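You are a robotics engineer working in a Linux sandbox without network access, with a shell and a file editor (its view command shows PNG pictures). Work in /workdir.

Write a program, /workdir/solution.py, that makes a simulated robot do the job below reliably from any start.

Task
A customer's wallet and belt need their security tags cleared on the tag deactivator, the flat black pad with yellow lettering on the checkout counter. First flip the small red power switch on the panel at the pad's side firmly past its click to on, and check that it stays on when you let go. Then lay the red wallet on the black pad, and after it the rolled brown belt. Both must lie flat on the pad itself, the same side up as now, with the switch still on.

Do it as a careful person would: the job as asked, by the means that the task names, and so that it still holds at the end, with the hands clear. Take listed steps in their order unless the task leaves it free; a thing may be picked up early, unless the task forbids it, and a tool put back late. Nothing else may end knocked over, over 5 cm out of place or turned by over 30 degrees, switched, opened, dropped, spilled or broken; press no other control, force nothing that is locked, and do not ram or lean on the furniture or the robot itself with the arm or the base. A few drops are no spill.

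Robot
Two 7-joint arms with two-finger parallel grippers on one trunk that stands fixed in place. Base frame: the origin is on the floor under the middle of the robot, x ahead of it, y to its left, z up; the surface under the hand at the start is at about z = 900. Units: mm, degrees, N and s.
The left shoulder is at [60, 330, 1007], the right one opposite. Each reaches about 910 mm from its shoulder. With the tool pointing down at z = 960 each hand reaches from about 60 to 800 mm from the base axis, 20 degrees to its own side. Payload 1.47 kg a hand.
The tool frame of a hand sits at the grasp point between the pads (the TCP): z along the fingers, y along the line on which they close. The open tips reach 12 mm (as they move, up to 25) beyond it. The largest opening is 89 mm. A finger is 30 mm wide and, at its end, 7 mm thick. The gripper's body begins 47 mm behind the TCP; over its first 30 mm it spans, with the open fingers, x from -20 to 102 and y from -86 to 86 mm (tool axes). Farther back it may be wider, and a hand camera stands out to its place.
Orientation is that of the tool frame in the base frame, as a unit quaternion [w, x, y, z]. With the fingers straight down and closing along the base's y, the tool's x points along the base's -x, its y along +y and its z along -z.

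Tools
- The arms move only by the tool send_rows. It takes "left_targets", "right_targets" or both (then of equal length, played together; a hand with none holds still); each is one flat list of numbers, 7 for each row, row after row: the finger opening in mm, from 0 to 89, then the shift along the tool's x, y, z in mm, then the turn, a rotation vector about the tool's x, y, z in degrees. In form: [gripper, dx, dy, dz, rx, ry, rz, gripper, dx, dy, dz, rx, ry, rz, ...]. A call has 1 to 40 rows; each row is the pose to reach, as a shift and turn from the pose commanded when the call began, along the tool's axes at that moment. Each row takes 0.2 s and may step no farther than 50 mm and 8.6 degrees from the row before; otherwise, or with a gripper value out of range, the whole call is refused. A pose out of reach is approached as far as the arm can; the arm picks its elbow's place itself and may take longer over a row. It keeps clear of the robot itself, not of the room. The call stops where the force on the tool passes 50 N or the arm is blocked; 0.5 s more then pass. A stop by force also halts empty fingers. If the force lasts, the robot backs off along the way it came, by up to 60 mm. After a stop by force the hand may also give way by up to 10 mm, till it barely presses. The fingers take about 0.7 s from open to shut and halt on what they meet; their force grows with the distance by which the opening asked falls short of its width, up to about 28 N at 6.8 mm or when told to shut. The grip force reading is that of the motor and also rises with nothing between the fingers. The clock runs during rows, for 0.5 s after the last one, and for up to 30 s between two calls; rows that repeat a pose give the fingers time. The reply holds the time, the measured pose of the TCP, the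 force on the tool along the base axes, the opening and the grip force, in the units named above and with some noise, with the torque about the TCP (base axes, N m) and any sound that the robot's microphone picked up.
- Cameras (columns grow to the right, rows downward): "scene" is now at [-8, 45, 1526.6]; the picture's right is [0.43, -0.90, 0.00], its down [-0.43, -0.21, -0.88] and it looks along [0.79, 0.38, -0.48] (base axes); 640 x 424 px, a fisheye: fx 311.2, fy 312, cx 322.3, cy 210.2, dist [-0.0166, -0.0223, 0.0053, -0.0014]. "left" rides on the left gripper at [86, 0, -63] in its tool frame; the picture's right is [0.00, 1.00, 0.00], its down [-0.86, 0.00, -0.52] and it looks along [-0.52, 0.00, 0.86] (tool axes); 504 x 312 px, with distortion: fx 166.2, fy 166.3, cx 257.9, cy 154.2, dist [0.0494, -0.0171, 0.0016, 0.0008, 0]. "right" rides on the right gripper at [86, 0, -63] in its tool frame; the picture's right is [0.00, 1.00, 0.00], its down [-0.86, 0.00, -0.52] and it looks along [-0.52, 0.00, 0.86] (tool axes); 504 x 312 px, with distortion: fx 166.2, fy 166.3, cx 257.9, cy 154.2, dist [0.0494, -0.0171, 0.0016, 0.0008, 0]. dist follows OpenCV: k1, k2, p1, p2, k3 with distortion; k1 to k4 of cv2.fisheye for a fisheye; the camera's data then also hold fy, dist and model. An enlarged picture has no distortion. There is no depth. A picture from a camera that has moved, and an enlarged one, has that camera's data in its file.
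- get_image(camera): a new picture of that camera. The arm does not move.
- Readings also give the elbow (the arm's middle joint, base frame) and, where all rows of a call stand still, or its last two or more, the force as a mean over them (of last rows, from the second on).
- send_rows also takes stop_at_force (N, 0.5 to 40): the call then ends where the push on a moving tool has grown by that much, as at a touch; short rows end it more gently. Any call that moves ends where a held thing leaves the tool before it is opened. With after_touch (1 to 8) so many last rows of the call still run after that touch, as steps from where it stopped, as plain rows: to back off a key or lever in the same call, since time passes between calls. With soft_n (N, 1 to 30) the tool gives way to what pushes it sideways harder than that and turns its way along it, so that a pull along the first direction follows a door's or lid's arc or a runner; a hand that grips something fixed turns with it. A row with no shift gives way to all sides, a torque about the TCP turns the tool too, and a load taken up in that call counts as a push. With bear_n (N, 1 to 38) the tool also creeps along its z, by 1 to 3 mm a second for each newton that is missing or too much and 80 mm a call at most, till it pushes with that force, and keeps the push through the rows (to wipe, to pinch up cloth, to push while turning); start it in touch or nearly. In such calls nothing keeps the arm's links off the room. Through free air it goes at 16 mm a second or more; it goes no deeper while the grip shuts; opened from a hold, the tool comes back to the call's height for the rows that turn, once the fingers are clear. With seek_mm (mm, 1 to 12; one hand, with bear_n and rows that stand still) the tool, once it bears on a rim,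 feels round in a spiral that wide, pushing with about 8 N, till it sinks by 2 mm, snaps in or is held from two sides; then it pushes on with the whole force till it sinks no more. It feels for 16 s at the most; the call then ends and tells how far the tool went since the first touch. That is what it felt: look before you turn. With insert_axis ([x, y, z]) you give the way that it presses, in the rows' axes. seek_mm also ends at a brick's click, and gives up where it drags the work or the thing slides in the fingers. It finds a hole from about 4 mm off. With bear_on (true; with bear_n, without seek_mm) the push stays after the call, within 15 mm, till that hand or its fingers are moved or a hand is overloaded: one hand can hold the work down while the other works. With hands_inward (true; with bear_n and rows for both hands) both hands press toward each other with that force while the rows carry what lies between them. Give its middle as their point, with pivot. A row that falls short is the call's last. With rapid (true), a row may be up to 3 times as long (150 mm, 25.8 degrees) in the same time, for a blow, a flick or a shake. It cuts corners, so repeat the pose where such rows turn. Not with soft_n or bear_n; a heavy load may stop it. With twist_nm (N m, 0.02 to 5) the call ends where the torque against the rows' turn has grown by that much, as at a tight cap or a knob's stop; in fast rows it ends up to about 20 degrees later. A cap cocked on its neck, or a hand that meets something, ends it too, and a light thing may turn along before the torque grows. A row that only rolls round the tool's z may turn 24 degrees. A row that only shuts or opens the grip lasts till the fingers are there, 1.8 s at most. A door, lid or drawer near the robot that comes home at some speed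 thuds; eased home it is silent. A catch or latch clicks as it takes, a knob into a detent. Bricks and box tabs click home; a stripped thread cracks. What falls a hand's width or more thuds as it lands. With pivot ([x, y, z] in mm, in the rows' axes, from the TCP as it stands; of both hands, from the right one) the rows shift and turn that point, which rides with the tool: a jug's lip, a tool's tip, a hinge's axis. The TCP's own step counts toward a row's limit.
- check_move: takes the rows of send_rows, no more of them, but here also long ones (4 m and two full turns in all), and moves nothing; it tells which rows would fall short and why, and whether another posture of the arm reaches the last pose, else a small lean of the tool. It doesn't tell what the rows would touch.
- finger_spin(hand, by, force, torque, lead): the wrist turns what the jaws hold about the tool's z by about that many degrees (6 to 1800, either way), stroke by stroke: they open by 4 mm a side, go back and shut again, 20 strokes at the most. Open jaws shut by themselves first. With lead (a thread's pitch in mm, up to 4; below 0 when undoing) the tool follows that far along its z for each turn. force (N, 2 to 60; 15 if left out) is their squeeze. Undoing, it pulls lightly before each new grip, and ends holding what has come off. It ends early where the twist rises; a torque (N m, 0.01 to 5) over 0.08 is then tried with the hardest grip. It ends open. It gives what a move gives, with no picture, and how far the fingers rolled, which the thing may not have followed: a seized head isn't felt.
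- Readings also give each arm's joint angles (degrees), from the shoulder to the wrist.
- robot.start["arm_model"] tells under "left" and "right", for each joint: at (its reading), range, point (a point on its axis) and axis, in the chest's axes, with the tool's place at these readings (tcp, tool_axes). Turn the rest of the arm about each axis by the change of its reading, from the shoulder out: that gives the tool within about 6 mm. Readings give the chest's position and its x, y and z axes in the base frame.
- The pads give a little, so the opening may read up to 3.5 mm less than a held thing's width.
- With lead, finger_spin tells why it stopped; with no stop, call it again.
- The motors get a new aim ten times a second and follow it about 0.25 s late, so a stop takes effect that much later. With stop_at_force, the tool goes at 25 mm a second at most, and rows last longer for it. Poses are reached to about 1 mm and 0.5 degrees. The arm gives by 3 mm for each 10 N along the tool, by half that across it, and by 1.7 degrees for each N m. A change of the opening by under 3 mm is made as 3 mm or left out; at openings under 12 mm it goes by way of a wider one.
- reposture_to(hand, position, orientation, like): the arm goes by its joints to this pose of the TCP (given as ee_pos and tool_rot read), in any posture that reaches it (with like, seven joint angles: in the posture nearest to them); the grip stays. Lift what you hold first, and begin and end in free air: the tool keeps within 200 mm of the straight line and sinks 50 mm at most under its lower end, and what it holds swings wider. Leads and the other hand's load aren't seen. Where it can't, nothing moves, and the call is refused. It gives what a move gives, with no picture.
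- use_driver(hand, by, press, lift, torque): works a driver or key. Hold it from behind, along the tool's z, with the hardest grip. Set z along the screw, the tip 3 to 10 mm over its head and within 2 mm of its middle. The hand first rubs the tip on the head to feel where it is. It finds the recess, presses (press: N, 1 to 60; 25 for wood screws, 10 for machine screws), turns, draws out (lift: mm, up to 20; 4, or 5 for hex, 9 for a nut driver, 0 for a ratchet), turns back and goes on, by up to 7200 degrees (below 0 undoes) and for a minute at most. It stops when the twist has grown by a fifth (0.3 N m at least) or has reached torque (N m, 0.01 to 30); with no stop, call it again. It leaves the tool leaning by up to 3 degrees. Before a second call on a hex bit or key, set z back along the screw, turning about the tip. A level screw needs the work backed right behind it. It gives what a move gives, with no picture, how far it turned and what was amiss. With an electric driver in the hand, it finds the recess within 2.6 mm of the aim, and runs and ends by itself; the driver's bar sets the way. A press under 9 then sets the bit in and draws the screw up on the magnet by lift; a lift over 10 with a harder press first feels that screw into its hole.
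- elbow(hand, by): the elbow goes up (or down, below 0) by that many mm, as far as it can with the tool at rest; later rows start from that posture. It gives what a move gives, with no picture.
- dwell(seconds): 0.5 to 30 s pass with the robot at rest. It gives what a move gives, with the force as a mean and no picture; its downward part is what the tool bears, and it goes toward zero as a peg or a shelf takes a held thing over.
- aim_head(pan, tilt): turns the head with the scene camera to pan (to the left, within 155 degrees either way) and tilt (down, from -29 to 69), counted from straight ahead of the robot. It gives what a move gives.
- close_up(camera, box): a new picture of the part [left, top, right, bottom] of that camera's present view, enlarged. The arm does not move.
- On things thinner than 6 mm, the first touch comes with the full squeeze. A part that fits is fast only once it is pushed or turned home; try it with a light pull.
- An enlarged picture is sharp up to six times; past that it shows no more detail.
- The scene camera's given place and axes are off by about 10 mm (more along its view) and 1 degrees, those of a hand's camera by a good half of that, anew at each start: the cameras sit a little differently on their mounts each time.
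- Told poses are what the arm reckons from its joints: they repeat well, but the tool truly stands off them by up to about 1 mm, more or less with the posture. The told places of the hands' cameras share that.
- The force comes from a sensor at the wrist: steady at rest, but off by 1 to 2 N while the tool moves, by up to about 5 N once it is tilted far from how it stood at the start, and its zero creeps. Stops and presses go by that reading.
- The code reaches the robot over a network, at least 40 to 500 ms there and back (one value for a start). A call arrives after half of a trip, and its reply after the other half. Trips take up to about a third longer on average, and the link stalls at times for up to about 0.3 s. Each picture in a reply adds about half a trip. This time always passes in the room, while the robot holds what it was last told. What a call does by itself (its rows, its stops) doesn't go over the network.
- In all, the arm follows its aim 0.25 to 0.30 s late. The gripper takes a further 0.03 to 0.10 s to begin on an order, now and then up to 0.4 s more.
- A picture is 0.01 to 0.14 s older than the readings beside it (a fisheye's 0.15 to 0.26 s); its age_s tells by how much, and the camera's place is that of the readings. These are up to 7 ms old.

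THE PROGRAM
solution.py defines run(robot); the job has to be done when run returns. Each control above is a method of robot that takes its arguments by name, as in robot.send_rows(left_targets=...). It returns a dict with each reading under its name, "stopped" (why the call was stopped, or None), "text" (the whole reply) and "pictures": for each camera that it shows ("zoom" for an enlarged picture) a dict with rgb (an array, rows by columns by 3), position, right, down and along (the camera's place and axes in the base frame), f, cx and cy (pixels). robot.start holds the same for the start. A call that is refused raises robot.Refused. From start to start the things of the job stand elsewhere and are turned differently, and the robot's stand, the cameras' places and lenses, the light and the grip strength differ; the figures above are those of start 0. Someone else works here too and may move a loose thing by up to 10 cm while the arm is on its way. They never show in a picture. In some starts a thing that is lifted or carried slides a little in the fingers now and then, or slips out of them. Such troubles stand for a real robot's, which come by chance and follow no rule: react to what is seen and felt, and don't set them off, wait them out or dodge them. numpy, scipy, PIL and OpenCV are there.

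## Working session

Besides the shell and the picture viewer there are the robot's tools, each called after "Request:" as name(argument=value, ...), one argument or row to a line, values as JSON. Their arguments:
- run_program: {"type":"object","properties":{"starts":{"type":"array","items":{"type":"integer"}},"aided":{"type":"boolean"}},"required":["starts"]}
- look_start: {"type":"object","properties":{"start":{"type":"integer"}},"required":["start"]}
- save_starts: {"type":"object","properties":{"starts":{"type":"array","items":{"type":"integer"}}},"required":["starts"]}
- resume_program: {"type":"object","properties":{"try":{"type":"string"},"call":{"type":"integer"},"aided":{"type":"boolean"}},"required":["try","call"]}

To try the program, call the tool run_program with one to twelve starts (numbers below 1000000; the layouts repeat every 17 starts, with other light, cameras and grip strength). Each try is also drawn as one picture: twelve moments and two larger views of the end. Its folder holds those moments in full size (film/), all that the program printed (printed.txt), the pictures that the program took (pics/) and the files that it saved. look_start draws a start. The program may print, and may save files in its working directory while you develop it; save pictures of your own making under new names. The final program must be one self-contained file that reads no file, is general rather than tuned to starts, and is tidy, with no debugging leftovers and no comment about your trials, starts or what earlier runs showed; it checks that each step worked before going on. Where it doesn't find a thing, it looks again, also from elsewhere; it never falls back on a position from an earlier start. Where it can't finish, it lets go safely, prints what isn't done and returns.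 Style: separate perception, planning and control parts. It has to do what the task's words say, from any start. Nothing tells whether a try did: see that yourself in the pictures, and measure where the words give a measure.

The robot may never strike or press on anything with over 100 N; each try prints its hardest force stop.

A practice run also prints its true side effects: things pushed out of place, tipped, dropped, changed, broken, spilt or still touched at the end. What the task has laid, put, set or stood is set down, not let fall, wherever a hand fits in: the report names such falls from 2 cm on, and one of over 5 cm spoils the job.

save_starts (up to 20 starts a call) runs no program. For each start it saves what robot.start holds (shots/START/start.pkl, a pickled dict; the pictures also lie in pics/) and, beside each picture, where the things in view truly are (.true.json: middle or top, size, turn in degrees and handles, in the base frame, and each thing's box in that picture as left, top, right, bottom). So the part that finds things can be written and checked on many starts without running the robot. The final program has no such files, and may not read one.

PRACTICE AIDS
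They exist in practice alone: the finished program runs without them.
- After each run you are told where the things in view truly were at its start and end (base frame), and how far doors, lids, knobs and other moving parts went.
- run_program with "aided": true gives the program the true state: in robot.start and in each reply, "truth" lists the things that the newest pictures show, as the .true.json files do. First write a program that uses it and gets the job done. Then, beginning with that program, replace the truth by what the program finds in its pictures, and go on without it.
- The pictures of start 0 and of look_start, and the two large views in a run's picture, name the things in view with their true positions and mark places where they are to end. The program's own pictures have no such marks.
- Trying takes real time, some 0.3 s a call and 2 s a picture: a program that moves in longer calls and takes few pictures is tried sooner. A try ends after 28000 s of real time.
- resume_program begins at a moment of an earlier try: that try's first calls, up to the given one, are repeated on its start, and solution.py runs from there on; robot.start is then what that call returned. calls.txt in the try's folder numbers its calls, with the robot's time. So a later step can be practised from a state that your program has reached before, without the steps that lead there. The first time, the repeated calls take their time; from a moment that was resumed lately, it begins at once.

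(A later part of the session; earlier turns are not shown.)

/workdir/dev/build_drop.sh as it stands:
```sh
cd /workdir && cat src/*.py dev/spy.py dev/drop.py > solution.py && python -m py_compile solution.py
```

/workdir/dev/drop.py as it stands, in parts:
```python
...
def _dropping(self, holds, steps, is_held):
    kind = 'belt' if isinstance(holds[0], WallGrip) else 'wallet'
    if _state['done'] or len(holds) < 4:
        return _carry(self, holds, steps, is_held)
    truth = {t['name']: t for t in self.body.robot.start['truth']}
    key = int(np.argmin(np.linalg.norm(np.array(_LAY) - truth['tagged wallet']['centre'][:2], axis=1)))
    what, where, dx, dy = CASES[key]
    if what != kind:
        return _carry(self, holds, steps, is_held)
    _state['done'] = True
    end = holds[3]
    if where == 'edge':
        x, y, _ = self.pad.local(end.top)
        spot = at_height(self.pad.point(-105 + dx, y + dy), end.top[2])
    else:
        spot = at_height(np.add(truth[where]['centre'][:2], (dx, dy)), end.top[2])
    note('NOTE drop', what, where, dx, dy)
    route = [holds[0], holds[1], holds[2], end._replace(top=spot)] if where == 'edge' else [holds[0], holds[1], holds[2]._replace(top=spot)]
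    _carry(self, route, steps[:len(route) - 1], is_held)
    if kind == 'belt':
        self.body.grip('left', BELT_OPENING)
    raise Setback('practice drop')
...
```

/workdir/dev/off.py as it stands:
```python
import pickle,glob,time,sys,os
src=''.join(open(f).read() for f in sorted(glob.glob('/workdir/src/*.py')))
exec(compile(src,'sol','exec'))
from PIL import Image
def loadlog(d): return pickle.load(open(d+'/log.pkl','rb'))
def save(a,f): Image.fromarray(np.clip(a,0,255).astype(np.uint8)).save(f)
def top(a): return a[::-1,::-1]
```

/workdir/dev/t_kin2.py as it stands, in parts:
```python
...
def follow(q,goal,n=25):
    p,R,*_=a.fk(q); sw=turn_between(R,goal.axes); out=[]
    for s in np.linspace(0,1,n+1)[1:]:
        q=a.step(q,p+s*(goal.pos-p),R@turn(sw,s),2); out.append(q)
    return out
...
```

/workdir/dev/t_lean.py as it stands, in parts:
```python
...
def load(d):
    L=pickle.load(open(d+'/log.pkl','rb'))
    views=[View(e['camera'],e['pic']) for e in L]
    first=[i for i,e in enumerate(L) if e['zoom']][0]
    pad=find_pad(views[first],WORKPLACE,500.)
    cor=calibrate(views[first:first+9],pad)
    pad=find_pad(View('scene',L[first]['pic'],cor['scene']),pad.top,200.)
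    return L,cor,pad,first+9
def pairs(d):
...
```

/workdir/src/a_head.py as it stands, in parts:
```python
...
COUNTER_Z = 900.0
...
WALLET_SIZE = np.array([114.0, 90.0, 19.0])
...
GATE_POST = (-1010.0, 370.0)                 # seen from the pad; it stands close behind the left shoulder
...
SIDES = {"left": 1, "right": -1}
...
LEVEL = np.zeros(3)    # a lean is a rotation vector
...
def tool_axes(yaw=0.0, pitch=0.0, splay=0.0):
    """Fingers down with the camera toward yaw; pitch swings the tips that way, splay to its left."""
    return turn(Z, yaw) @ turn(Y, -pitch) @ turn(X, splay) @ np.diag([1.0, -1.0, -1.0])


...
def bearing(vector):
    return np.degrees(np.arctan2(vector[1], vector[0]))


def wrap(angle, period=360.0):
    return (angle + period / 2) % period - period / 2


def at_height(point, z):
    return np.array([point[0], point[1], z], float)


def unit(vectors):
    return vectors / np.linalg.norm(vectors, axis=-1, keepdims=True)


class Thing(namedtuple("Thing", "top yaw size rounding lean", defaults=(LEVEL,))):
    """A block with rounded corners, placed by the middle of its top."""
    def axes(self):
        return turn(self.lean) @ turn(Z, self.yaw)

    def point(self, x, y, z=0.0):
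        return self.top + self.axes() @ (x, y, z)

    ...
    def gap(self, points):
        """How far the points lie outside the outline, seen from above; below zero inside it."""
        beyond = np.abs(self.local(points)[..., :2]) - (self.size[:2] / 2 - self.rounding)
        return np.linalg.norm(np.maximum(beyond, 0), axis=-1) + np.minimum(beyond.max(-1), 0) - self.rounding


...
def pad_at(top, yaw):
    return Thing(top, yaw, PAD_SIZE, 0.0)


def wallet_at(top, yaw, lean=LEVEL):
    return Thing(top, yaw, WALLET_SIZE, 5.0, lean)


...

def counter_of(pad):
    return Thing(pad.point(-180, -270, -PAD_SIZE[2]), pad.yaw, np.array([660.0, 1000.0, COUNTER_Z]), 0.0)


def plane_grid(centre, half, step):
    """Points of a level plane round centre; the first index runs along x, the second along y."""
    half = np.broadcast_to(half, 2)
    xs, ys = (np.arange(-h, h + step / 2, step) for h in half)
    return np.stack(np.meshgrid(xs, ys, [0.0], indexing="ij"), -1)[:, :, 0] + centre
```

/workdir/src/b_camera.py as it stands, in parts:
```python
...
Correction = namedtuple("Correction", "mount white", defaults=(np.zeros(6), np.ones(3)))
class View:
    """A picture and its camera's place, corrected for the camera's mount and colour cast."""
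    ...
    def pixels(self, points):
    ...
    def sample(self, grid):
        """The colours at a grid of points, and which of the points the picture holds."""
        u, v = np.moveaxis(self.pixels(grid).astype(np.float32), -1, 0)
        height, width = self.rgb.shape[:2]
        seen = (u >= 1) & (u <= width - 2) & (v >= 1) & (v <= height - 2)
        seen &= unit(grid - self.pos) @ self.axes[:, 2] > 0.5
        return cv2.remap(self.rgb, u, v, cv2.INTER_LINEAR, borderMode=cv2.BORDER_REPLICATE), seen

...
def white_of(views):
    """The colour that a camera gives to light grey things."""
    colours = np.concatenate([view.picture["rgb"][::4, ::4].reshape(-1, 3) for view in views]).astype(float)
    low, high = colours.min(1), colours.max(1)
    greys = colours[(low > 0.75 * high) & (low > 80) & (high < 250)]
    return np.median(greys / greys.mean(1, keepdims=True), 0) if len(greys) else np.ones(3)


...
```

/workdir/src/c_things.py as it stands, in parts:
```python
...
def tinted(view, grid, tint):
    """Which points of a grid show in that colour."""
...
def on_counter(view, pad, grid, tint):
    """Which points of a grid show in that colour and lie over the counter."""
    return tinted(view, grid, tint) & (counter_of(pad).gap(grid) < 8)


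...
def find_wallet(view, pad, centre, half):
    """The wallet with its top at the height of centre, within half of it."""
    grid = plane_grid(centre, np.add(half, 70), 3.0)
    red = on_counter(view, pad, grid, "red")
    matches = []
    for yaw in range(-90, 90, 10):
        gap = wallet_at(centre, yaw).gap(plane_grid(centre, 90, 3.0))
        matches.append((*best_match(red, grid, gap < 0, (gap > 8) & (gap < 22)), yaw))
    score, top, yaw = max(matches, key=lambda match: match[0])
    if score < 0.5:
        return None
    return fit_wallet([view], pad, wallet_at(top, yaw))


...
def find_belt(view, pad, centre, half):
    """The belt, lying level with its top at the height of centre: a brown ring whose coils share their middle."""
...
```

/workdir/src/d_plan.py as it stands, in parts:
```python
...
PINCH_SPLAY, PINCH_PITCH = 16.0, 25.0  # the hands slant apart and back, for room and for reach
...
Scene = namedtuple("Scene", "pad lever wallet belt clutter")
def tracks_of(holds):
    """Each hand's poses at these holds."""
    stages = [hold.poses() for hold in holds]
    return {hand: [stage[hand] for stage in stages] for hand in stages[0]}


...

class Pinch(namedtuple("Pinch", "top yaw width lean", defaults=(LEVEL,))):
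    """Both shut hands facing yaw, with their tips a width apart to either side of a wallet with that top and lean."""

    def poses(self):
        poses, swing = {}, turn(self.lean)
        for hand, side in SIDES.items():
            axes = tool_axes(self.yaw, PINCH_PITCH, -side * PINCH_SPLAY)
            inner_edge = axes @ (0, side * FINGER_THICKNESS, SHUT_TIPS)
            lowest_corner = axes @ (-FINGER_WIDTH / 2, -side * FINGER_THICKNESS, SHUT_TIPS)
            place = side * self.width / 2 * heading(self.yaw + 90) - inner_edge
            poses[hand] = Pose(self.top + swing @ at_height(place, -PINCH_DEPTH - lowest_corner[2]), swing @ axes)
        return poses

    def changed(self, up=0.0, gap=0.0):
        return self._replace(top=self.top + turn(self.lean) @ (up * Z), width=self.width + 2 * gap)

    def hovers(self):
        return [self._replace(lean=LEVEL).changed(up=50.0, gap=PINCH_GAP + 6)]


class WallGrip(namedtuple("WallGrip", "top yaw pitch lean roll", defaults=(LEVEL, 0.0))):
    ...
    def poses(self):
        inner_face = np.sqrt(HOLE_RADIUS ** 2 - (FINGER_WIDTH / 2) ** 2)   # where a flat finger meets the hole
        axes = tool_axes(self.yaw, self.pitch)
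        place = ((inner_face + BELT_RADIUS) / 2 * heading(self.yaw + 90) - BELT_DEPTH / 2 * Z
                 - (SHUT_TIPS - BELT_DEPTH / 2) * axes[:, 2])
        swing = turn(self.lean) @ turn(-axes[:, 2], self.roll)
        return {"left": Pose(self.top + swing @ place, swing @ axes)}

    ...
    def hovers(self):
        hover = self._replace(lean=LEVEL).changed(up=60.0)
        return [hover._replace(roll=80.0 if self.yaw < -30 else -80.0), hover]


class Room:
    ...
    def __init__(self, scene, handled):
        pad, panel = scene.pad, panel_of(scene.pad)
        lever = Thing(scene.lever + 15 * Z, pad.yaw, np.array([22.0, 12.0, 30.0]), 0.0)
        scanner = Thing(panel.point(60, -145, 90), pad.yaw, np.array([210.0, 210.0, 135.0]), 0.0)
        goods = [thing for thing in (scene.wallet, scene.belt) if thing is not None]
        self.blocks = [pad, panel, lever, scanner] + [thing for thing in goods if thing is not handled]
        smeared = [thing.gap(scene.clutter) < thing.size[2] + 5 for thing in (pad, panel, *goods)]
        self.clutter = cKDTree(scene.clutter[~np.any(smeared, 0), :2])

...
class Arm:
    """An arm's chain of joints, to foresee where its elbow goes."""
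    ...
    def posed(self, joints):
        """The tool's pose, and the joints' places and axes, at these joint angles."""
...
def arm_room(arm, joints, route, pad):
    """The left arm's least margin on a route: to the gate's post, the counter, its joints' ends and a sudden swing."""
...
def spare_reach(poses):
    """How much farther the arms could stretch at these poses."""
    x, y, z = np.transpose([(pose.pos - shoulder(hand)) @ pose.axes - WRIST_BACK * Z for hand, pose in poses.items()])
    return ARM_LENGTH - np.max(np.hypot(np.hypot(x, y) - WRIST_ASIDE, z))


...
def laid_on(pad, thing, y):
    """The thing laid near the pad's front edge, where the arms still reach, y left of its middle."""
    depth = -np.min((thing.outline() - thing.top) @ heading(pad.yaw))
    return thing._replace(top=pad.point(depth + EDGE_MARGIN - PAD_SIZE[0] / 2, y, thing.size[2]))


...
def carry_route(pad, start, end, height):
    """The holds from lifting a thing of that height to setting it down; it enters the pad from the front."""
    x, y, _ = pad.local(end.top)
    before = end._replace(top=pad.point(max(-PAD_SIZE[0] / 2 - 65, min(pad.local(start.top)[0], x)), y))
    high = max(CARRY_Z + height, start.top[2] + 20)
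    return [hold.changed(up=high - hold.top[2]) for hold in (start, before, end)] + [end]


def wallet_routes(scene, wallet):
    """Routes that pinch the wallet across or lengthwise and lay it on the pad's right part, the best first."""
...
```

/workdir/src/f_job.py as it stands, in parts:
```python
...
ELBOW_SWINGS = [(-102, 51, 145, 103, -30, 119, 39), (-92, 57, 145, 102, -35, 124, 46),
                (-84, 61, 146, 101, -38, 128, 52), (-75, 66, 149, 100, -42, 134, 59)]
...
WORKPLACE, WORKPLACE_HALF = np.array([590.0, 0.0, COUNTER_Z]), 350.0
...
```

```bash
cd /workdir && python - <<'EOF'
s=open('src/c_things.py').read()
s=s.replace('''    red = on_counter(view, pad, grid, "red")
    matches = []
''','''    bright = view.sample(grid)[0][..., 0] > 0.42 * np.percentile(view.rgb.min(-1), 90)
    red = on_counter(view, pad, grid, "red") & bright                # the scanner's window is a darker red
    matches = []
''')
open('src/c_things.py','w').write(s)
EOF
cat > dev/t_fp.py <<'EOF'
import sys,pickle,glob
src=''.join(open(f).read() for f in sorted(glob.glob('/workdir/src/*.py')))
exec(src)
def note(*a): pass
_bm=best_match
def best_match(mask,grid,a,b):
    if HIDE is not None: mask=mask&(np.linalg.norm(grid[...,:2]-HIDE[:2],axis=-1)>95)
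    r=_bm(mask,grid,a,b); S.append((r[0],r[1])); return r
for d in sys.argv[1:]:
    L=pickle.load(open(d+'/log.pkl','rb'))
    white=white_of([View('scene',e['pic']) for e in L[:3] if e['camera']=='scene'])
    Zs=[e for e in L if e['zoom']]; out=[]
    for e in Zs[1:2]+Zs[-1:]:
        T={t['name']:t for t in e['truth']}
        P=pad_at(np.array(T['tag deactivator pad']['top']),0); v=View('scene',e['pic'],Correction(white=white))
        for name,f,z in (('tagged wallet',find_wallet,919),('tagged belt',find_belt,932)):
            for hide in (0,1):
                if name not in T: out.append(np.nan); continue
                S=[]; HIDE=np.array(T[name]['centre']) if hide else None
                try: f(v,P,at_height(WORKPLACE,z),WORKPLACE_HALF)
                except Exception as x: print('ERR',x)
                out.append(max(s[0] for s in S))
    print(d[5:],*['%.2f'%o for o in out])
EOF
ls -d runs/02[3-9]_* runs/03* | xargs -P 2 -n 12 python dev/t_fp.py > /tmp/fp.txt; python - <<'EOF'
import numpy as np
R=[l.split() for l in open('/tmp/fp.txt')]
print([r for r in R if len(r)!=9][:5])
R=[r for r in R if len(r)==9]
A=np.array([r[1:] for r in R],float); np.set_printoptions(precision=2,suppress=True)
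print('wallet, w-false, belt, b-false | at the end')
print(np.nanpercentile(A,[0,5,50,95,100],axis=0))
for c in (0,2,4,6): print(c,[(R[i][0],A[i,c]) for i in np.argsort(A[:,c])[:3]])
EOF
```

```text
[]
wallet, w-false, belt, b-false | at the end
[[0.83 0.02 0.76 0.18 0.72 0.06 0.69 0.19]
 [0.86 0.02 0.79 0.19 0.82 0.06 0.8  0.19]
 [0.89 0.03 0.85 0.3  0.9  0.07 0.86 0.3 ]
 [0.91 0.1  0.91 0.43 0.92 0.21 0.91 0.41]
 [0.91 0.12 0.92 0.57 0.92 0.41 0.91 0.61]]
0 [('026_start71', np.float64(0.83)), ('023_start59', np.float64(0.86)), ('028_start106', np.float64(0.86))]
2 [('026_start71', np.float64(0.76)), ('023_start56', np.float64(0.78)), ('023_start59', np.float64(0.79))]
4 [('030_start110', np.float64(0.72)), ('024_start52', np.float64(0.77)), ('028_start116', np.float64(0.82))]
6 [('029_start117', np.float64(0.69)), ('030_start118', np.float64(0.8)), ('028_start106', np.float64(0.8))]
```

```bash
cd /workdir && sort -k5 -r /tmp/fp.txt | head -4; sort -k7 -r /tmp/fp.txt | head -3; cat > dev/t_fp2.py <<'EOF'
__name__='x'
exec(open('/workdir/dev/t_lean.py').read())
_bm=best_match; HIDE=None
def best_match(mask,grid,a,b):
    if HIDE is not None: mask=mask&(np.linalg.norm(grid[...,:2]-HIDE[:2],axis=-1)>75)
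    r=_bm(mask,grid,a,b); S.append((r[0],r[1])); return r
S=[]
for d in sys.argv[1:]:
    out=[]
    for pad,views,t,n in pairs(d):
        c=np.array(t['centre'])
        for v in views:
            S=[]; find_belt(v,pad,at_height(c,932),110.); out.append('%.2f%s'%(S[0][0],'L' if t['tilt']>5 else ''))
    print(d[5:],*out[:16])
EOF
python dev/t_fp2.py runs/026_* runs/028_* runs/030_start1[23]* ; cat > /tmp/v.py <<'EOF'
import pickle,cv2,sys,numpy as np
ims=[]
for d in sys.argv[1:]:
    L=pickle.load(open(d+'/log.pkl','rb')); ims.append([e for e in L if e['zoom']][1]['pic']['rgb'])
h=min(i.shape[0] for i in ims)
cv2.imwrite('/tmp/m.png',np.hstack([i[:h] for i in ims])[:,:,::-1])
EOF
python /tmp/v.py $(sort -k5 -r /tmp/fp.txt | head -2 | awk '{print "runs/"$1}')
```

```text
024_start52 0.89 0.06 0.86 0.57 0.77 0.41 0.86 0.61
028_start104 0.89 0.10 0.89 0.49 0.89 0.10 0.89 0.43
030_start134 0.89 0.04 0.91 0.45 0.82 0.20 0.87 0.47
027_start89 0.90 0.07 0.86 0.33 0.91 0.13 0.81 0.32
024_start52 0.89 0.06 0.86 0.57 0.77 0.41 0.86 0.61
027_start91 0.91 0.03 0.86 0.33 0.89 0.30 0.86 0.34
028_start116 0.89 0.03 0.92 0.32 0.82 0.21 0.90 0.32
026_start70 0.81 0.80
026_start71 0.76 0.77
026_start73 0.77 0.74
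028_start102 0.80 0.79 0.82L 0.63L 0.88L 0.71L
028_start104 0.84 0.83 0.85 0.93
028_start106 0.86 0.83 0.67L 0.78L 0.75L 0.79L 0.68L 0.79L 0.76L 0.79L
028_start108 0.80 0.80 0.83 0.78
028_start112 0.73 0.80 0.68L 0.66L 0.72L 0.68L
028_start116 0.83 0.80 0.63L 0.72L 0.75L 0.76L 0.63L 0.67L 0.72L 0.70L
030_start128 0.82 0.83 0.80 0.83
030_start134 0.83 0.78 0.84 0.77
```

View /tmp/m.png

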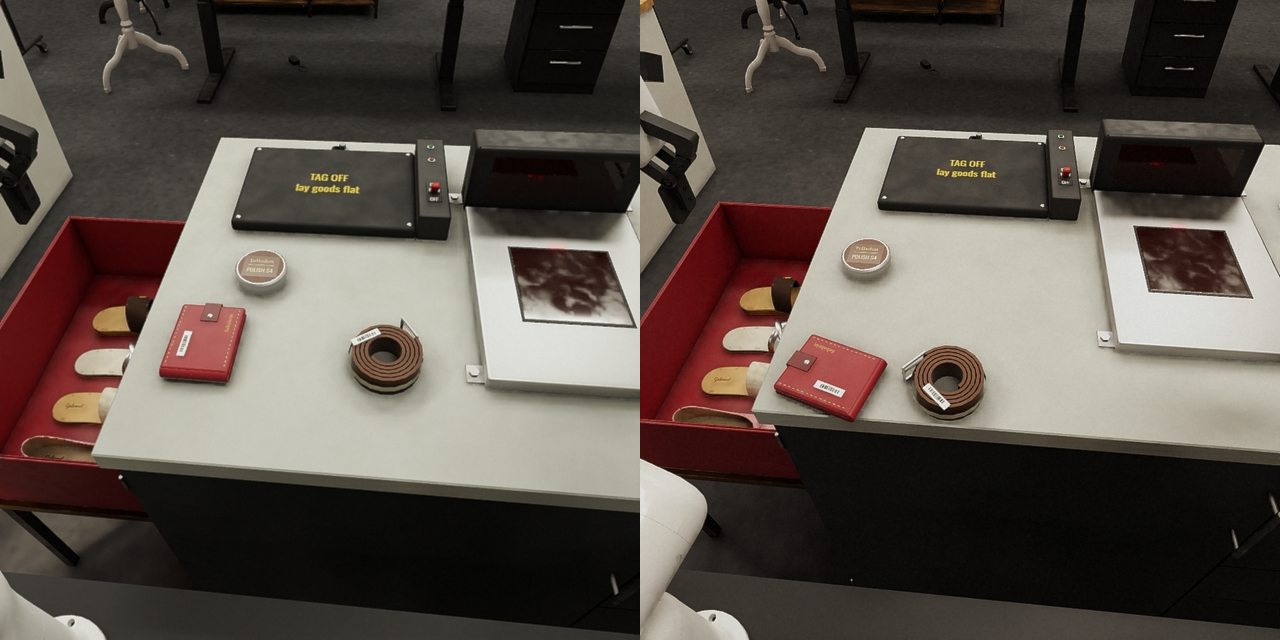

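```bash
cd /workdir && cat > dev/t_hue.py <<'EOF'
import sys,pickle,glob
src=''.join(open(f).read() for f in sorted(glob.glob('/workdir/src/*.py')))
exec(src)
def note(*a): pass
rows=[];names=[]
for d in sorted(glob.glob('runs/02[3-9]_*')+glob.glob('runs/03*')):
    L=pickle.load(open(d+'/log.pkl','rb'))
    white={c:white_of([View(c,e['pic']) for e in L[:10] if e['camera']==c and (e['zoom'] or c!='scene')]) for c in ('scene','left','right')}
    for e in L[10:]:
        T={t['name']:t for t in e['truth'] or []}
        if not (e['zoom'] or e['camera']!='scene'): continue
        v=View(e['camera'],e['pic'],Correction(white=white[e['camera']]))
        for k,(name,dz) in enumerate((('tagged wallet',10),('tagged belt',15))):
            if name not in T: continue
            c=np.array(T[name]['centre'])+dz*Z
            g=plane_grid(c,45,2.); col,seen=v.sample(g); r=np.linalg.norm(g-c,axis=-1)
            col=cv2.GaussianBlur(col,(3,3),0)
            m=seen&(r<42)&(r>24); R,G,B=col[m].T; ch=R-np.minimum(G,B); ok=(ch>.15*R)&(R>30)
            if ok.sum()<400 or seen.mean()<.95: continue
            rows.append((e['camera']=='scene',k,*np.percentile(((G-B)/np.maximum(ch,1))[ok],[10,50,90]),np.median((ch/R)[ok]),np.median(R[ok])/np.percentile(v.rgb.min(-1),90))); names.append((d[5:],e['n']))
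R=np.array(rows); np.set_printoptions(precision=2,suppress=True)
for sc in (1,0):
  for k in (0,1):
    i=np.flatnonzero((R[:,0]==sc)&(R[:,1]==k)); r=R[i][:,2:]
    print('scene' if sc else 'hand','belt' if k else 'wallet',len(r)); print(np.percentile(r,[0,5,50,95,100],axis=0))
    o=np.argsort(r[:,1]); print([names[i[j]] for j in (o[:3] if k else o[-3:])])
EOF
python dev/t_hue.py
```

```text
scene wallet 289
[[-0.12 -0.1  -0.07  0.34  0.82]
 [-0.11 -0.1  -0.05  0.39  0.86]
 [-0.08 -0.06  0.01  0.48  0.89]
 [-0.04 -0.03  0.12  0.56  0.92]
 [-0.03 -0.    0.7   0.59  0.93]]
[('028_start104', 77), ('028_start104', 98), ('028_start104', 56)]
scene belt 241
[[-0.08 -0.06  0.    0.23  0.4 ]
 [-0.02  0.25  0.28  0.28  0.45]
 [ 0.27  0.3   0.32  0.36  0.53]
 [ 0.31  0.33  0.64  0.42  0.61]
 [ 0.33  0.39  0.78  0.47  0.91]]
[('030_start118', 73), ('030_start118', 67), ('030_start118', 70)]
hand wallet 233
[[-0.12 -0.11 -0.07  0.36  0.63]
 [-0.1  -0.08 -0.03  0.51  0.7 ]
 [-0.07 -0.06  0.02  0.66  0.77]
 [-0.05 -0.04  0.08  0.72  0.89]
 [-0.03 -0.    0.12  0.73  0.99]]
[('030_start134', 73), ('028_start104', 40), ('024_start52', 37)]
hand belt 292
[[-0.08 -0.07 -0.02  0.31  0.2 ]
 [-0.02  0.28  0.3   0.41  0.3 ]
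 [ 0.28  0.3   0.32  0.55  0.39]
 [ 0.31  0.33  0.36  0.6   0.49]
 [ 0.33  0.34  0.5   0.68  0.9 ]]
[('030_start118', 75), ('030_start118', 87), ('030_start118', 84)]
```

```bash
cd /workdir && cat > /tmp/t.py <<'EOF'
import sys,pickle,glob
src=''.join(open(f).read() for f in sorted(glob.glob('/workdir/src/*.py')))
exec(src)
ims=[]
for d in ('024_start52','028_start104','030_start134'):
    L=pickle.load(open('runs/'+d+'/log.pkl','rb'))
    e=[e for e in L if e['zoom']][1]
    white=white_of([View('scene',[e for e in L if e['zoom']][0]['pic'])])
    T={t['name']:t for t in e['truth']}
    P=pad_at(np.array(T['tag deactivator pad']['top']),0); v=View('scene',e['pic'],Correction(white=white))
    g=plane_grid(at_height(WORKPLACE,932),420,2.); col,_=v.sample(g); m=on_counter(v,P,g,'brown')
    lvl=np.percentile(v.rgb.min(-1),90)
    im=col.clip(0,255).astype(np.uint8); im[m]=(0,0,255); im[m&(col[...,0]>.33*lvl)]=(0,255,0); ims.append(im[::-1,::-1])
cv2.imwrite('/tmp/m.png',np.hstack(ims)[:,:,::-1])
EOF
python /tmp/t.py
```

```text
(no output)
```

View /tmp/m.png

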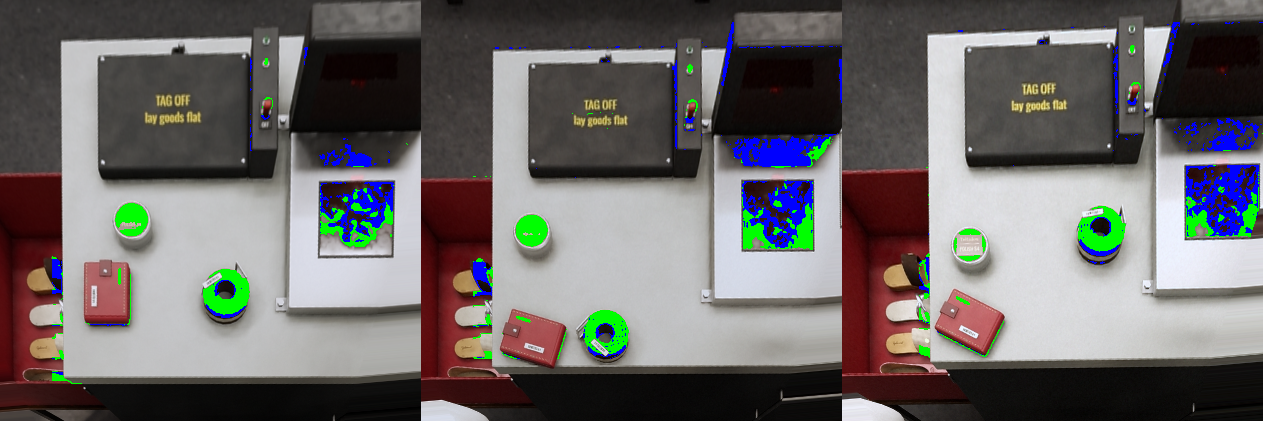

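```bash
cd /workdir && cat > /tmp/t.py <<'EOF'
__name__='x'
exec(open('/workdir/dev/t_lean.py').read())
ims=[]
for d in ('runs/030_start134','runs/030_start110'):
    L,cor,pad,k=load(d)
    sc=Thing(pad.point(-150,-380,0),pad.yaw,np.array([514.,288.,22.]),0.)
    for e in [L[k-9],L[k-7],L[k-5]]:
        v=View(e['camera'],e['pic'],cor[e['camera']]); im=np.ascontiguousarray(e['pic']['rgb'])
        for dep,col in ((0,(0,255,0)),(22,(0,0,255))):
            c=[sc.point(x*257,y*144,-dep) for x,y in ((-1,-1),(-1,1),(1,1),(1,-1),(-1,-1))]
            pts=np.linspace(c[:-1],c[1:],30).reshape(-1,3); ok=unit(pts-v.pos)@v.axes[:,2]>.5
            for p in v.pixels(pts[ok]): cv2.circle(im,tuple(np.round(p).astype(int)),1,col,-1)
        ims.append(im[100:412,136:640] if e['zoom'] and 0 else (im[150:462,136:640] if e['zoom'] else im))
cv2.imwrite('/tmp/m.png',np.vstack([np.hstack(ims[:3]),np.hstack(ims[3:])])[:,:,::-1])
EOF
python /tmp/t.py
```

```text
(no output)
```

View /tmp/m.png

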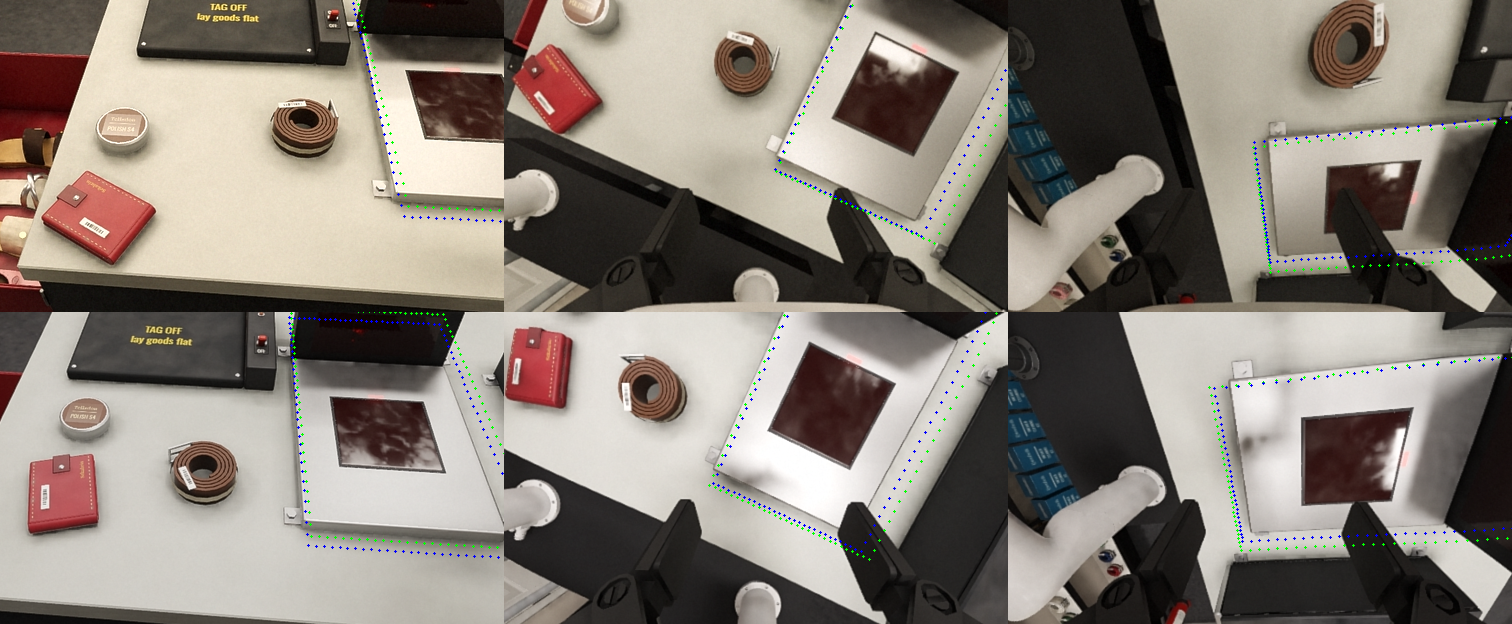

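```bash
cd /workdir && python - <<'EOF'
s=open('src/c_things.py').read()
s=s.replace('''    bright = view.sample(grid)[0][..., 0] > 0.42 * np.percentile(view.rgb.min(-1), 90)
    red = on_counter(view, pad, grid, "red") & bright                # the scanner's window is a darker red
''','''    red = on_counter(view, pad, grid, "red")
''')
s=s.replace('''    """Which points of a grid show in that colour and lie over the counter."""
    return tinted(view, grid, tint) & (counter_of(pad).gap(grid) < 8)
''','''    """Which points of a grid show in that colour and lie over the counter, off the scanner's reddish window."""
    return tinted(view, grid, tint) & (counter_of(pad).gap(grid) < 8) & (scanner_of(pad)[0].gap(grid) > -40)
''')
open('src/c_things.py','w').write(s)
s=open('src/a_head.py').read()
s=s.replace('''def counter_of(pad):''','''def scanner_of(pad):
    """The scanner's platform and its tower."""
    return [Thing(pad.point(-140, -363), pad.yaw, np.array([496.0, 266.0, 22.0]), 0.0),
            Thing(pad.point(60, -319, 114), pad.yaw, np.array([210.0, 210.0, 136.0]), 0.0)]


def counter_of(pad):''')
open('src/a_head.py','w').write(s)
s=open('src/d_plan.py').read()
s=s.replace('''        scanner = Thing(panel.point(60, -145, 90), pad.yaw, np.array([210.0, 210.0, 135.0]), 0.0)
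''','')
s=s.replace("self.blocks = [pad, panel, lever, scanner] + [","self.blocks = [pad, panel, lever, *scanner_of(pad)] + [")
open('src/d_plan.py','w').write(s)
s=open('dev/drop.py').read()
s=s.replace("truth[where]['centre'][:2]","truth.get(where, {'centre': (587, 220)})['centre'][:2]")
open('dev/drop.py','w').write(s)
EOF
ls -d runs/02[3-9]_* runs/03* | xargs -P 2 -n 12 python dev/t_fp.py > /tmp/fp.txt; python - <<'EOF'
import numpy as np
R=[l.split() for l in open('/tmp/fp.txt')]
print([r for r in R if len(r)!=9][:5])
R=[r for r in R if len(r)==9]
A=np.array([r[1:] for r in R],float); np.set_printoptions(precision=2,suppress=True)
print('wallet, w-false, belt, b-false | at the end')
print(np.nanpercentile(A,[0,5,50,95,100],axis=0))
for c in (1,3,5,7): print(c,[(R[i][0],A[i,c]) for i in np.argsort(-A[:,c])[:2]])
EOF
sh dev/build_drop.sh
```

```text
[]
wallet, w-false, belt, b-false | at the end
[[0.87 0.03 0.76 0.18 0.71 0.06 0.69 0.17]
 [0.88 0.04 0.79 0.19 0.73 0.07 0.8  0.19]
 [0.91 0.1  0.85 0.3  0.86 0.13 0.86 0.3 ]
 [0.92 0.32 0.91 0.32 0.91 0.33 0.91 0.32]
 [0.93 0.33 0.92 0.33 0.92 0.43 0.91 0.38]]
1 [('029_start109', np.float64(0.33)), ('028_start112', np.float64(0.33))]
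3 [('027_start89', np.float64(0.33)), ('027_start91', np.float64(0.33))]
5 [('024_start52', np.float64(0.43)), ('029_start109', np.float64(0.33))]
7 [('024_start52', np.float64(0.38)), ('027_start91', np.float64(0.34))]
```

Request:
run_program(
  starts=[110,114,113,125],
  aided=true,
)

```text
start 110: the program ran to its end; ended at 101 s after 105 calls; force stops 0; side effects: none; picture: runs/031_start110/film.png
truly, at the start (base frame, mm): tag deactivator power switch middle [704.0, -45.0, 964.0], turned to -25.0 degrees (shut -25.0, open 25.0); tagged wallet middle [410.0, 224.0, 909.0], turned 15.0 degrees; tag deactivator pad top [760.0, 130.0, 922.0], turned -90.0 degrees; tagged belt middle [453.0, 33.0, 917.0], turned -153.0 degrees; cash register clear key middle [517.0, -560.0, 1057.0], slid to -0.0 (shut 0.0, open 5.0); cash register cash key middle [517.0, -740.0, 1057.0], slid to -0.0 (shut 0.0, open 5.0); cash register drawer middle [424.0, -650.0, 931.0], slid to 0.0 (shut 0.0, open 260.0); priced polish tin middle [550.0, 224.0, 912.0], turned -90.0 degrees
truly, at the end (base frame, mm): tag deactivator power switch middle [716.0, -45.0, 964.0], turned to 25.0 degrees (shut -25.0, open 25.0); tagged wallet middle [339.0, 288.0, 909.0], turned 15.0 degrees; tag deactivator pad top [760.0, 130.0, 922.0], turned -90.0 degrees; tagged belt middle [453.0, 33.0, 917.0], turned -153.0 degrees; cash register clear key middle [517.0, -560.0, 1057.0], slid to -0.0 (shut 0.0, open 5.0); priced polish tin middle [550.0, 224.0, 912.0], turned -90.0 degrees; cash register drawer middle [424.0, -650.0, 931.0], slid to 0.0 (shut 0.0, open 260.0)
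truly, parts that move: tag deactivator power switch turns from -25 (shut) to 25 (open) degrees: -25 at the start, -25 to 25 on the way, 25 at the end; cash register clear key slides from 0 (shut) to 5 (open) mm: -0 at the start, -0 to -0 on the way, -0 at the end; cash register cash key slides from 0 (shut) to 5 (open) mm: -0 at the start, -0 to -0 on the way, -0 at the end; cash register drawer slides from 0 (shut) to 260 (open) mm: 0 at the start, 0 to 0 on the way, 0 at the end
Setback: the hands' cameras do not show it
Setback: no way to take it is in reach
Setback: no way to take it is in reach
Setback: no way to take it is in reach
Setback: no way to take it is in reach
Setback: no way to take it is in reach
Setback: no way to take it is in reach
Setback: no way to take it is in reach
Setback: no way to take it is in reach
Setback: no way to take it is in reach
Setback: no way to take it is in reach
Not done: lay the wallet on the pad; lay the belt on the pad

start 114: the program ran to its end; ended at 156 s after 97 calls; force stops 0; side effects: none; picture: runs/031_start114/film.png
truly, at the start (base frame, mm): tagged wallet middle [409.0, 227.0, 909.0], turned -79.0 degrees; tag deactivator pad top [760.0, 80.0, 922.0], turned -90.0 degrees; tagged belt middle [580.0, 14.0, 917.0], turned -6.0 degrees
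truly, at the end (base frame, mm): tag deactivator power switch middle [716.0, -95.0, 964.0], turned to 25.0 degrees (shut -25.0, open 25.0); tagged wallet middle [732.0, 46.0, 931.0], turned 171.0 degrees; tag deactivator pad top [760.0, 80.0, 922.0], turned -90.0 degrees; tagged belt middle [717.0, 165.0, 939.0], turned -29.0 degrees; cash register clear key middle [517.0, -610.0, 1057.0], slid to -0.0 (shut 0.0, open 5.0); priced polish tin middle [588.0, 220.0, 912.0], turned -90.0 degrees; cash register drawer middle [424.0, -700.0, 931.0], slid to 0.0 (shut 0.0, open 260.0)
truly, parts that move: cash register clear key slides from 0 (shut) to 5 (open) mm: -0 at the start, -0 to -0 on the way, -0 at the end; cash register drawer slides from 0 (shut) to 260 (open) mm: 0 at the start, 0 to 0 on the way, 0 at the end; tag deactivator power switch turns from -25 (shut) to 25 (open) degrees: -25 at the start, -25 to 25 on the way, 25 at the end
Setback: practice drop
Done: the switch is on, wallet and belt lie on the pad.

start 113: the program ran to its end; ended at 203 s after 113 calls; force stops 0; side effects: none; picture: runs/031_start113/film.png
truly, at the start (base frame, mm): tagged wallet middle [363.0, 104.0, 909.0], turned 134.0 degrees; tag deactivator pad top [810.0, 80.0, 922.0], turned -90.0 degrees; tagged belt middle [618.0, -97.0, 917.0], turned -60.0 degrees; priced polish tin middle [600.0, 118.0, 912.0], turned -90.0 degrees
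truly, at the end (base frame, mm): tag deactivator power switch middle [766.0, -95.0, 964.0], turned to 25.0 degrees (shut -25.0, open 25.0); tagged wallet middle [773.0, 36.0, 931.0], turned 81.0 degrees; tag deactivator pad top [810.0, 80.0, 922.0], turned -90.0 degrees; tagged belt middle [769.0, 167.0, 939.0], turned -57.0 degrees
truly, parts that move: cash register clear key slides from 0 (shut) to 5 (open) mm: -0 at the start, -0 to -0 on the way, -0 at the end; tag deactivator power switch turns from -25 (shut) to 25 (open) degrees: -25 at the start, -25 to 25 on the way, 25 at the end
Setback: it is not held
Setback: practice drop
Done: the switch is on, wallet and belt lie on the pad.

start 125: the program ran to its end; ended at 166 s after 100 calls; force stops 0; side effects: none; picture: runs/031_start125/film.png
truly, at the start (base frame, mm): tagged wallet middle [535.0, -24.0, 909.0], turned 90.0 degrees; tag deactivator pad top [760.0, 30.0, 922.0], turned -90.0 degrees; tagged belt middle [374.0, -33.0, 917.0], turned 4.0 degrees; priced polish tin middle [550.0, 119.0, 912.0], turned -90.0 degrees
truly, at the end (base frame, mm): tag deactivator power switch middle [716.0, -145.0, 964.0], turned to 25.0 degrees (shut -25.0, open 25.0); tagged wallet middle [724.0, -15.0, 931.0], turned 80.0 degrees; tag deactivator pad top [760.0, 30.0, 922.0], turned -90.0 degrees; tagged belt middle [716.0, 117.0, 939.0], turned 36.0 degrees; cash register clear key middle [517.0, -660.0, 1057.0], slid to -0.0 (shut 0.0, open 5.0); priced polish tin middle [548.0, 119.0, 912.0], turned -89.0 degrees
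truly, parts that move: cash register clear key slides from 0 (shut) to 5 (open) mm: -0 at the start, -0 to -0 on the way, -0 at the end; tag deactivator power switch turns from -25 (shut) to 25 (open) degrees: -25 at the start, -25 to 25 on the way, 25 at the end
Setback: practice drop
Done: the switch is on, wallet and belt lie on the pad.
```

```bash
cd /workdir && grep -n "NOTE\|check_move" runs/031_start110/trace.txt | cut -c1-200 | head -8; cat dev/t_kin2.py | head -30; cat > dev/t_corner.py <<'EOF'
import sys,pickle,glob
src=''.join(open(f).read() for f in sorted(glob.glob('/workdir/src/*.py')))
exec(src)
st=pickle.load(open('/workdir/shots/0/start.pkl','rb'))
arm=Arm(st['arm_model']['left'],st['chest position'])
def parts(joints,route,pad):
    way = np.array(list(arm.follow(joints, tracks_of(route[0].hovers() + route)["left"])))
    points = np.array([arm.posed(joints)[1] for joints in way])
    links = np.linspace(points[:, 1:5], points[:, 2:6], 4) - pad.point(*GATE_POST)
    m=np.abs(way[:, None] - arm.limits).min(1)
    return np.round([np.linalg.norm(links[..., :2], axis=-1).min() - 160, points[:, 3, 2].min() - (COUNTER_Z - 30), 10 * (m.min() - 1), 8 * (28 - np.abs(np.diff(way, axis=0)).max())]).tolist(), 'J%d'%(m.min(0).argmin()+1), np.round(way[23]).tolist()
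def scene_of(pad,w): return Scene(pad,pad.point(-45,-175,46),w,None,np.array([[0.,-900,920]]))
if __name__=='__main__':
    print(arm.limits)
    pad=pad_at(np.array([760.,130,922]),0); w=wallet_at(np.array([339.,288,919]),15.)
    for r in wallet_routes(scene_of(pad,w),w):
        print(r[0].yaw, r[0].width, [round(spare_reach({h:p})) for h,p in r[0].poses().items()])
        for j in ELBOW_SWINGS: print('  ',*parts(np.array(j,float),r,pad))
EOF
python dev/t_corner.py
```

```text
36:NOTE route [[410.0, 223.0, 919.0], 14.0, 90.0, [0.0, 0.0, 0.0]] 94.4 -84 -83.8 89.8
37:36 check_move every row is in reach
48:NOTE route [[339.0, 287.0, 919.0], 104.0, 114.0, [0.0, 0.0, 0.0]] 58.8 -75 -74.1 53.3
49:47 check_move right hand would fall short: row 1 (row 1: the arm is stretched; short by 19.0 mm and 3.0 degrees; another pos
55:NOTE route [[339.0, 287.0, 919.0], 104.0, 114.0, [0.0, 0.0, 0.0]] 58.6 -75 -74.2 53.6
56:53 check_move right hand would fall short: row 1, 3 (row 1: the arm is stretched; short by 19.0 mm and 3.0 degrees; another 
62:NOTE route [[339.0, 287.0, 919.0], 104.0, 114.0, [0.0, 0.0, 0.0]] 58.7 -75 -74.2 53.7
63:59 check_move right hand would fall short: row 1, 3 (row 1: the arm is stretched; short by 19.0 mm and 3.0 degrees; another 
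exec(open('/workdir/dev/off.py').read()); exec(open('/workdir/dev/kin.py').read())
np.set_printoptions(precision=0,suppress=True,linewidth=170)
a=Arm('left'); print(a.rng.T)
def follow(q,goal,n=25):
    p,R,*_=a.fk(q); sw=turn_between(R,goal.axes); out=[]
    for s in np.linspace(0,1,n+1)[1:]:
        q=a.step(q,p+s*(goal.pos-p),R@turn(sw,s),2); out.append(q)
    return out
if __name__=='__main__':
  q=np.array([74.7, -50.1, -34.3, 103.8, -29.1, 117.4, 36.9]); P=Pose(np.array([340.,350,1200]),tool_axes())
  for top,yaw in (((450,100,919),0),((356,222,919),30)):
    p=Pinch(np.array(top,float),yaw,90.)
    for g in (p.changed(up=130,gap=60).poses()['left'],p.changed(up=60,gap=10).poses()['left'],P):
        q=follow(q,g)[-1]; print(a.fk(q)[2][3],q, 'wrist',a.fk(q)[2][5])
[[-175. -116. -175.   -3. -175.  -95. -175.]
 [ 175.  118.  175.  181.  175.  178.  175.]]
15.000000000000007 90.0 [510, 192]
   [-42.0, 54.0, 43.0, 176.0] J2 [-136.0, 113.0, 128.0, 174.0, -64.0, 88.0, 48.0]
   [-8.0, 28.0, -10.0, 172.0] J2 [-129.0, 118.0, 128.0, 173.0, -68.0, 97.0, 52.0]
   [-5.0, 28.0, -10.0, 174.0] J2 [-128.0, 118.0, 128.0, 173.0, -68.0, 98.0, 52.0]
   [-1.0, 29.0, -10.0, 177.0] J2 [-127.0, 118.0, 129.0, 173.0, -69.0, 100.0, 53.0]
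105.0 114.0 [412, 6]
   [-12.0, 321.0, -10.0, 95.0] J3 [-128.0, 43.0, 174.0, 159.0, -30.0, 81.0, 159.0]
   [21.0, 317.0, -10.0, 98.0] J3 [-126.0, 43.0, 173.0, 159.0, -31.0, 81.0, 160.0]
   [50.0, 294.0, 36.0, 113.0] J3 [-119.0, 44.0, 166.0, 159.0, -34.0, 84.0, 163.0]
   [86.0, 258.0, 52.0, 114.0] J7 [-108.0, 46.0, 157.0, 158.0, -38.0, 88.0, 169.0]
```

```bash
cd /workdir && python - <<'EOF'
s=open('src/d_plan.py').read()
s=s.replace('''class Pinch(namedtuple("Pinch", "top yaw width lean", defaults=(LEVEL,))):''','''class Pinch(namedtuple("Pinch", "top yaw width pitches lean", defaults=(LEVEL,))):''')
s=s.replace('''        for hand, side in SIDES.items():
            axes = tool_axes(self.yaw, PINCH_PITCH, -side * PINCH_SPLAY)''','''        for (hand, side), pitch in zip(SIDES.items(), self.pitches):
            axes = tool_axes(self.yaw, pitch, -side * PINCH_SPLAY)''')
open('src/d_plan.py','w').write(s)
EOF
cat > dev/t_corner2.py <<'EOF'
__name__='x'
exec(open('/workdir/dev/t_corner.py').read())
def route_for(pad,wallet,quarter,pitches):
    ahead=bearing(wallet.top); off=wrap(wallet.yaw+90*quarter-ahead,180.)
    start=Pinch(wallet.top,ahead+off,WALLET_SIZE[1-quarter],np.array(pitches,float)); yaw=pad.yaw-10
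    end=Pinch(laid_on(pad, wallet_at(pad.top, yaw - 90 * quarter), 12.0 - start.width / 2).top, yaw, start.width,start.pitches)
    return [start]+carry_route(pad,start,end,19)
def rate(pad,w,q,p):
    r=route_for(pad,w,q,p)
    sp=[min(spare_reach({h:x.poses()[h]}) for x in r[0].hovers()+r) for h in SIDES]
    return round(max(arm_room(arm,np.array(j,float),r,pad) for j in ELBOW_SWINGS)),round(sp[0]),round(sp[1]),round(spare_reach({'left':r[0].poses()['left']}))
if len(sys.argv)==1:
  for padxy,wxy in (((760,130),(339,288)),((760,130),(310,240)),((760,80),(320,245)),((810,80),(355,250)),((760,30),(300,195))):
    pad=pad_at(np.array([*padxy,922.]),0); print(padxy,wxy)
    for yaw in (-30,-10,15,35,55,75):
        w=wallet_at(np.array([*wxy,919.]),yaw)
        q=0 if abs(wrap(yaw-bearing(w.top),180))<89 else 1
        print('  yaw',yaw,*[f'{p}:{rate(pad,w,0,(p,25))}' for p in (25,15,5,-5)])
EOF
python dev/t_corner2.py
```

```text
(760, 130) (339, 288)
  yaw -30 25:(47, 101, 64, 405) 15:(80, 57, 64, 373) 5:(109, 11, 64, 340) -5:(-357, -35, 64, 307)
  yaw -10 25:(-2, 101, 64, 457) 15:(45, 57, 64, 417) 5:(99, 11, 64, 377) -5:(-261, -35, 64, 338)
  yaw 15 25:(-10, 101, 64, 510) 15:(24, 57, 64, 467) 5:(62, 11, 64, 425) -5:(-318, -35, 64, 385)
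  yaw 35 25:(-4, 101, 64, 531) 15:(40, 57, 64, 495) 5:(42, 11, 64, 459) -5:(-629, -35, 64, 423)
  yaw 55 25:(44, 101, 64, 521) 15:(80, 57, 64, 502) 5:(68, 11, 64, 481) -5:(-251, -35, 64, 458)
  yaw 75 25:(93, 101, 64, 485) 15:(75, 57, 64, 487) 5:(53, 11, 64, 486) -5:(-332, -35, 64, 482)
(760, 130) (310, 240)
  yaw -30 25:(44, 101, 64, 444) 15:(80, 57, 64, 408) 5:(118, 11, 64, 372) -5:(-280, -35, 64, 336)
  yaw -10 25:(-3, 101, 64, 491) 15:(59, 57, 64, 450) 5:(101, 11, 64, 410) -5:(-271, -35, 64, 370)
  yaw 15 25:(-10, 101, 64, 532) 15:(31, 57, 64, 493) 5:(78, 11, 64, 454) -5:(-342, -35, 64, 417)
  yaw 35 25:(12, 101, 64, 534) 15:(54, 57, 64, 509) 5:(49, 11, 64, 481) -5:(-584, -35, 64, 453)
  yaw 55 25:(48, 101, 64, 509) 15:(62, 57, 64, 503) 5:(80, 11, 64, 494) -5:(-247, -35, 64, 481)
  yaw 75 25:(47, 101, 64, 466) 15:(85, 57, 64, 478) 5:(70, 11, 64, 488) -5:(-250, -35, 64, 495)
(760, 80) (320, 245)
  yaw -30 25:(64, 91, 87, 435) 15:(98, 48, 87, 400) 5:(120, 3, 87, 364) -5:(-397, -43, 87, 328)
  yaw -10 25:(23, 91, 87, 484) 15:(64, 48, 87, 442) 5:(112, 3, 87, 401) -5:(-431, -43, 87, 362)
  yaw 15 25:(-10, 91, 87, 527) 15:(57, 48, 87, 487) 5:(81, 3, 87, 447) -5:(-1960, -43, 87, 409)
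  yaw 35 25:(12, 91, 87, 533) 15:(65, 48, 87, 505) 5:(77, 3, 87, 476) -5:(-393, -43, 87, 446)
  yaw 55 25:(52, 91, 87, 509) 15:(70, 48, 87, 501) 5:(93, 3, 87, 490) -5:(-395, -43, 87, 475)
  yaw 75 25:(71, 91, 87, 466) 15:(103, 48, 87, 477) 5:(87, 3, 87, 486) -5:(-813, -43, 87, 491)
(810, 80) (355, 250)
  yaw -30 25:(41, 44, 43, 407) 15:(84, 1, 43, 371) 5:(-149, -44, 43, 334) -5:(-1960, -90, 43, 298)
  yaw -10 25:(8, 44, 43, 459) 15:(58, 1, 43, 416) 5:(-151, -44, 43, 374) -5:(-1371, -90, 43, 332)
  yaw 15 25:(12, 44, 43, 508) 15:(52, 1, 43, 464) 5:(-156, -44, 43, 422) -5:(-2197, -90, 43, 382)
  yaw 35 25:(47, 44, 43, 519) 15:(64, 1, 43, 487) 5:(-140, -44, 43, 454) -5:(-986, -90, 43, 421)
  yaw 55 25:(76, 44, 43, 500) 15:(67, 1, 43, 487) 5:(-131, -44, 43, 472) -5:(-1610, -90, 43, 453)
  yaw 75 25:(75, 44, 43, 457) 15:(64, 1, 43, 465) 5:(-151, -44, 43, 471) -5:(-1876, -90, 43, 473)
(760, 30) (300, 195)
  yaw -30 25:(86, 78, 107, 462) 15:(124, 35, 107, 423) 5:(-63, -9, 107, 384) -5:(-1092, -55, 107, 345)
  yaw -10 25:(57, 78, 107, 506) 15:(94, 35, 107, 463) 5:(-10, -9, 107, 422) -5:(-379, -55, 107, 381)
  yaw 15 25:(8, 78, 107, 534) 15:(78, 35, 107, 499) 5:(-10, -9, 107, 464) -5:(-2350, -55, 107, 429)
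  yaw 35 25:(27, 78, 107, 522) 15:(64, 35, 107, 505) 5:(-10, -9, 107, 485) -5:(-366, -55, 107, 463)
  yaw 55 25:(51, 78, 107, 486) 15:(80, 35, 107, 489) 5:(-27, -9, 107, 489) -5:(-267, -55, 107, 486)
  yaw 75 25:(33, 78, 107, 437) 15:(64, 35, 107, 456) 5:(-16, -9, 107, 475) -5:(-1693, -55, 107, 492)
```

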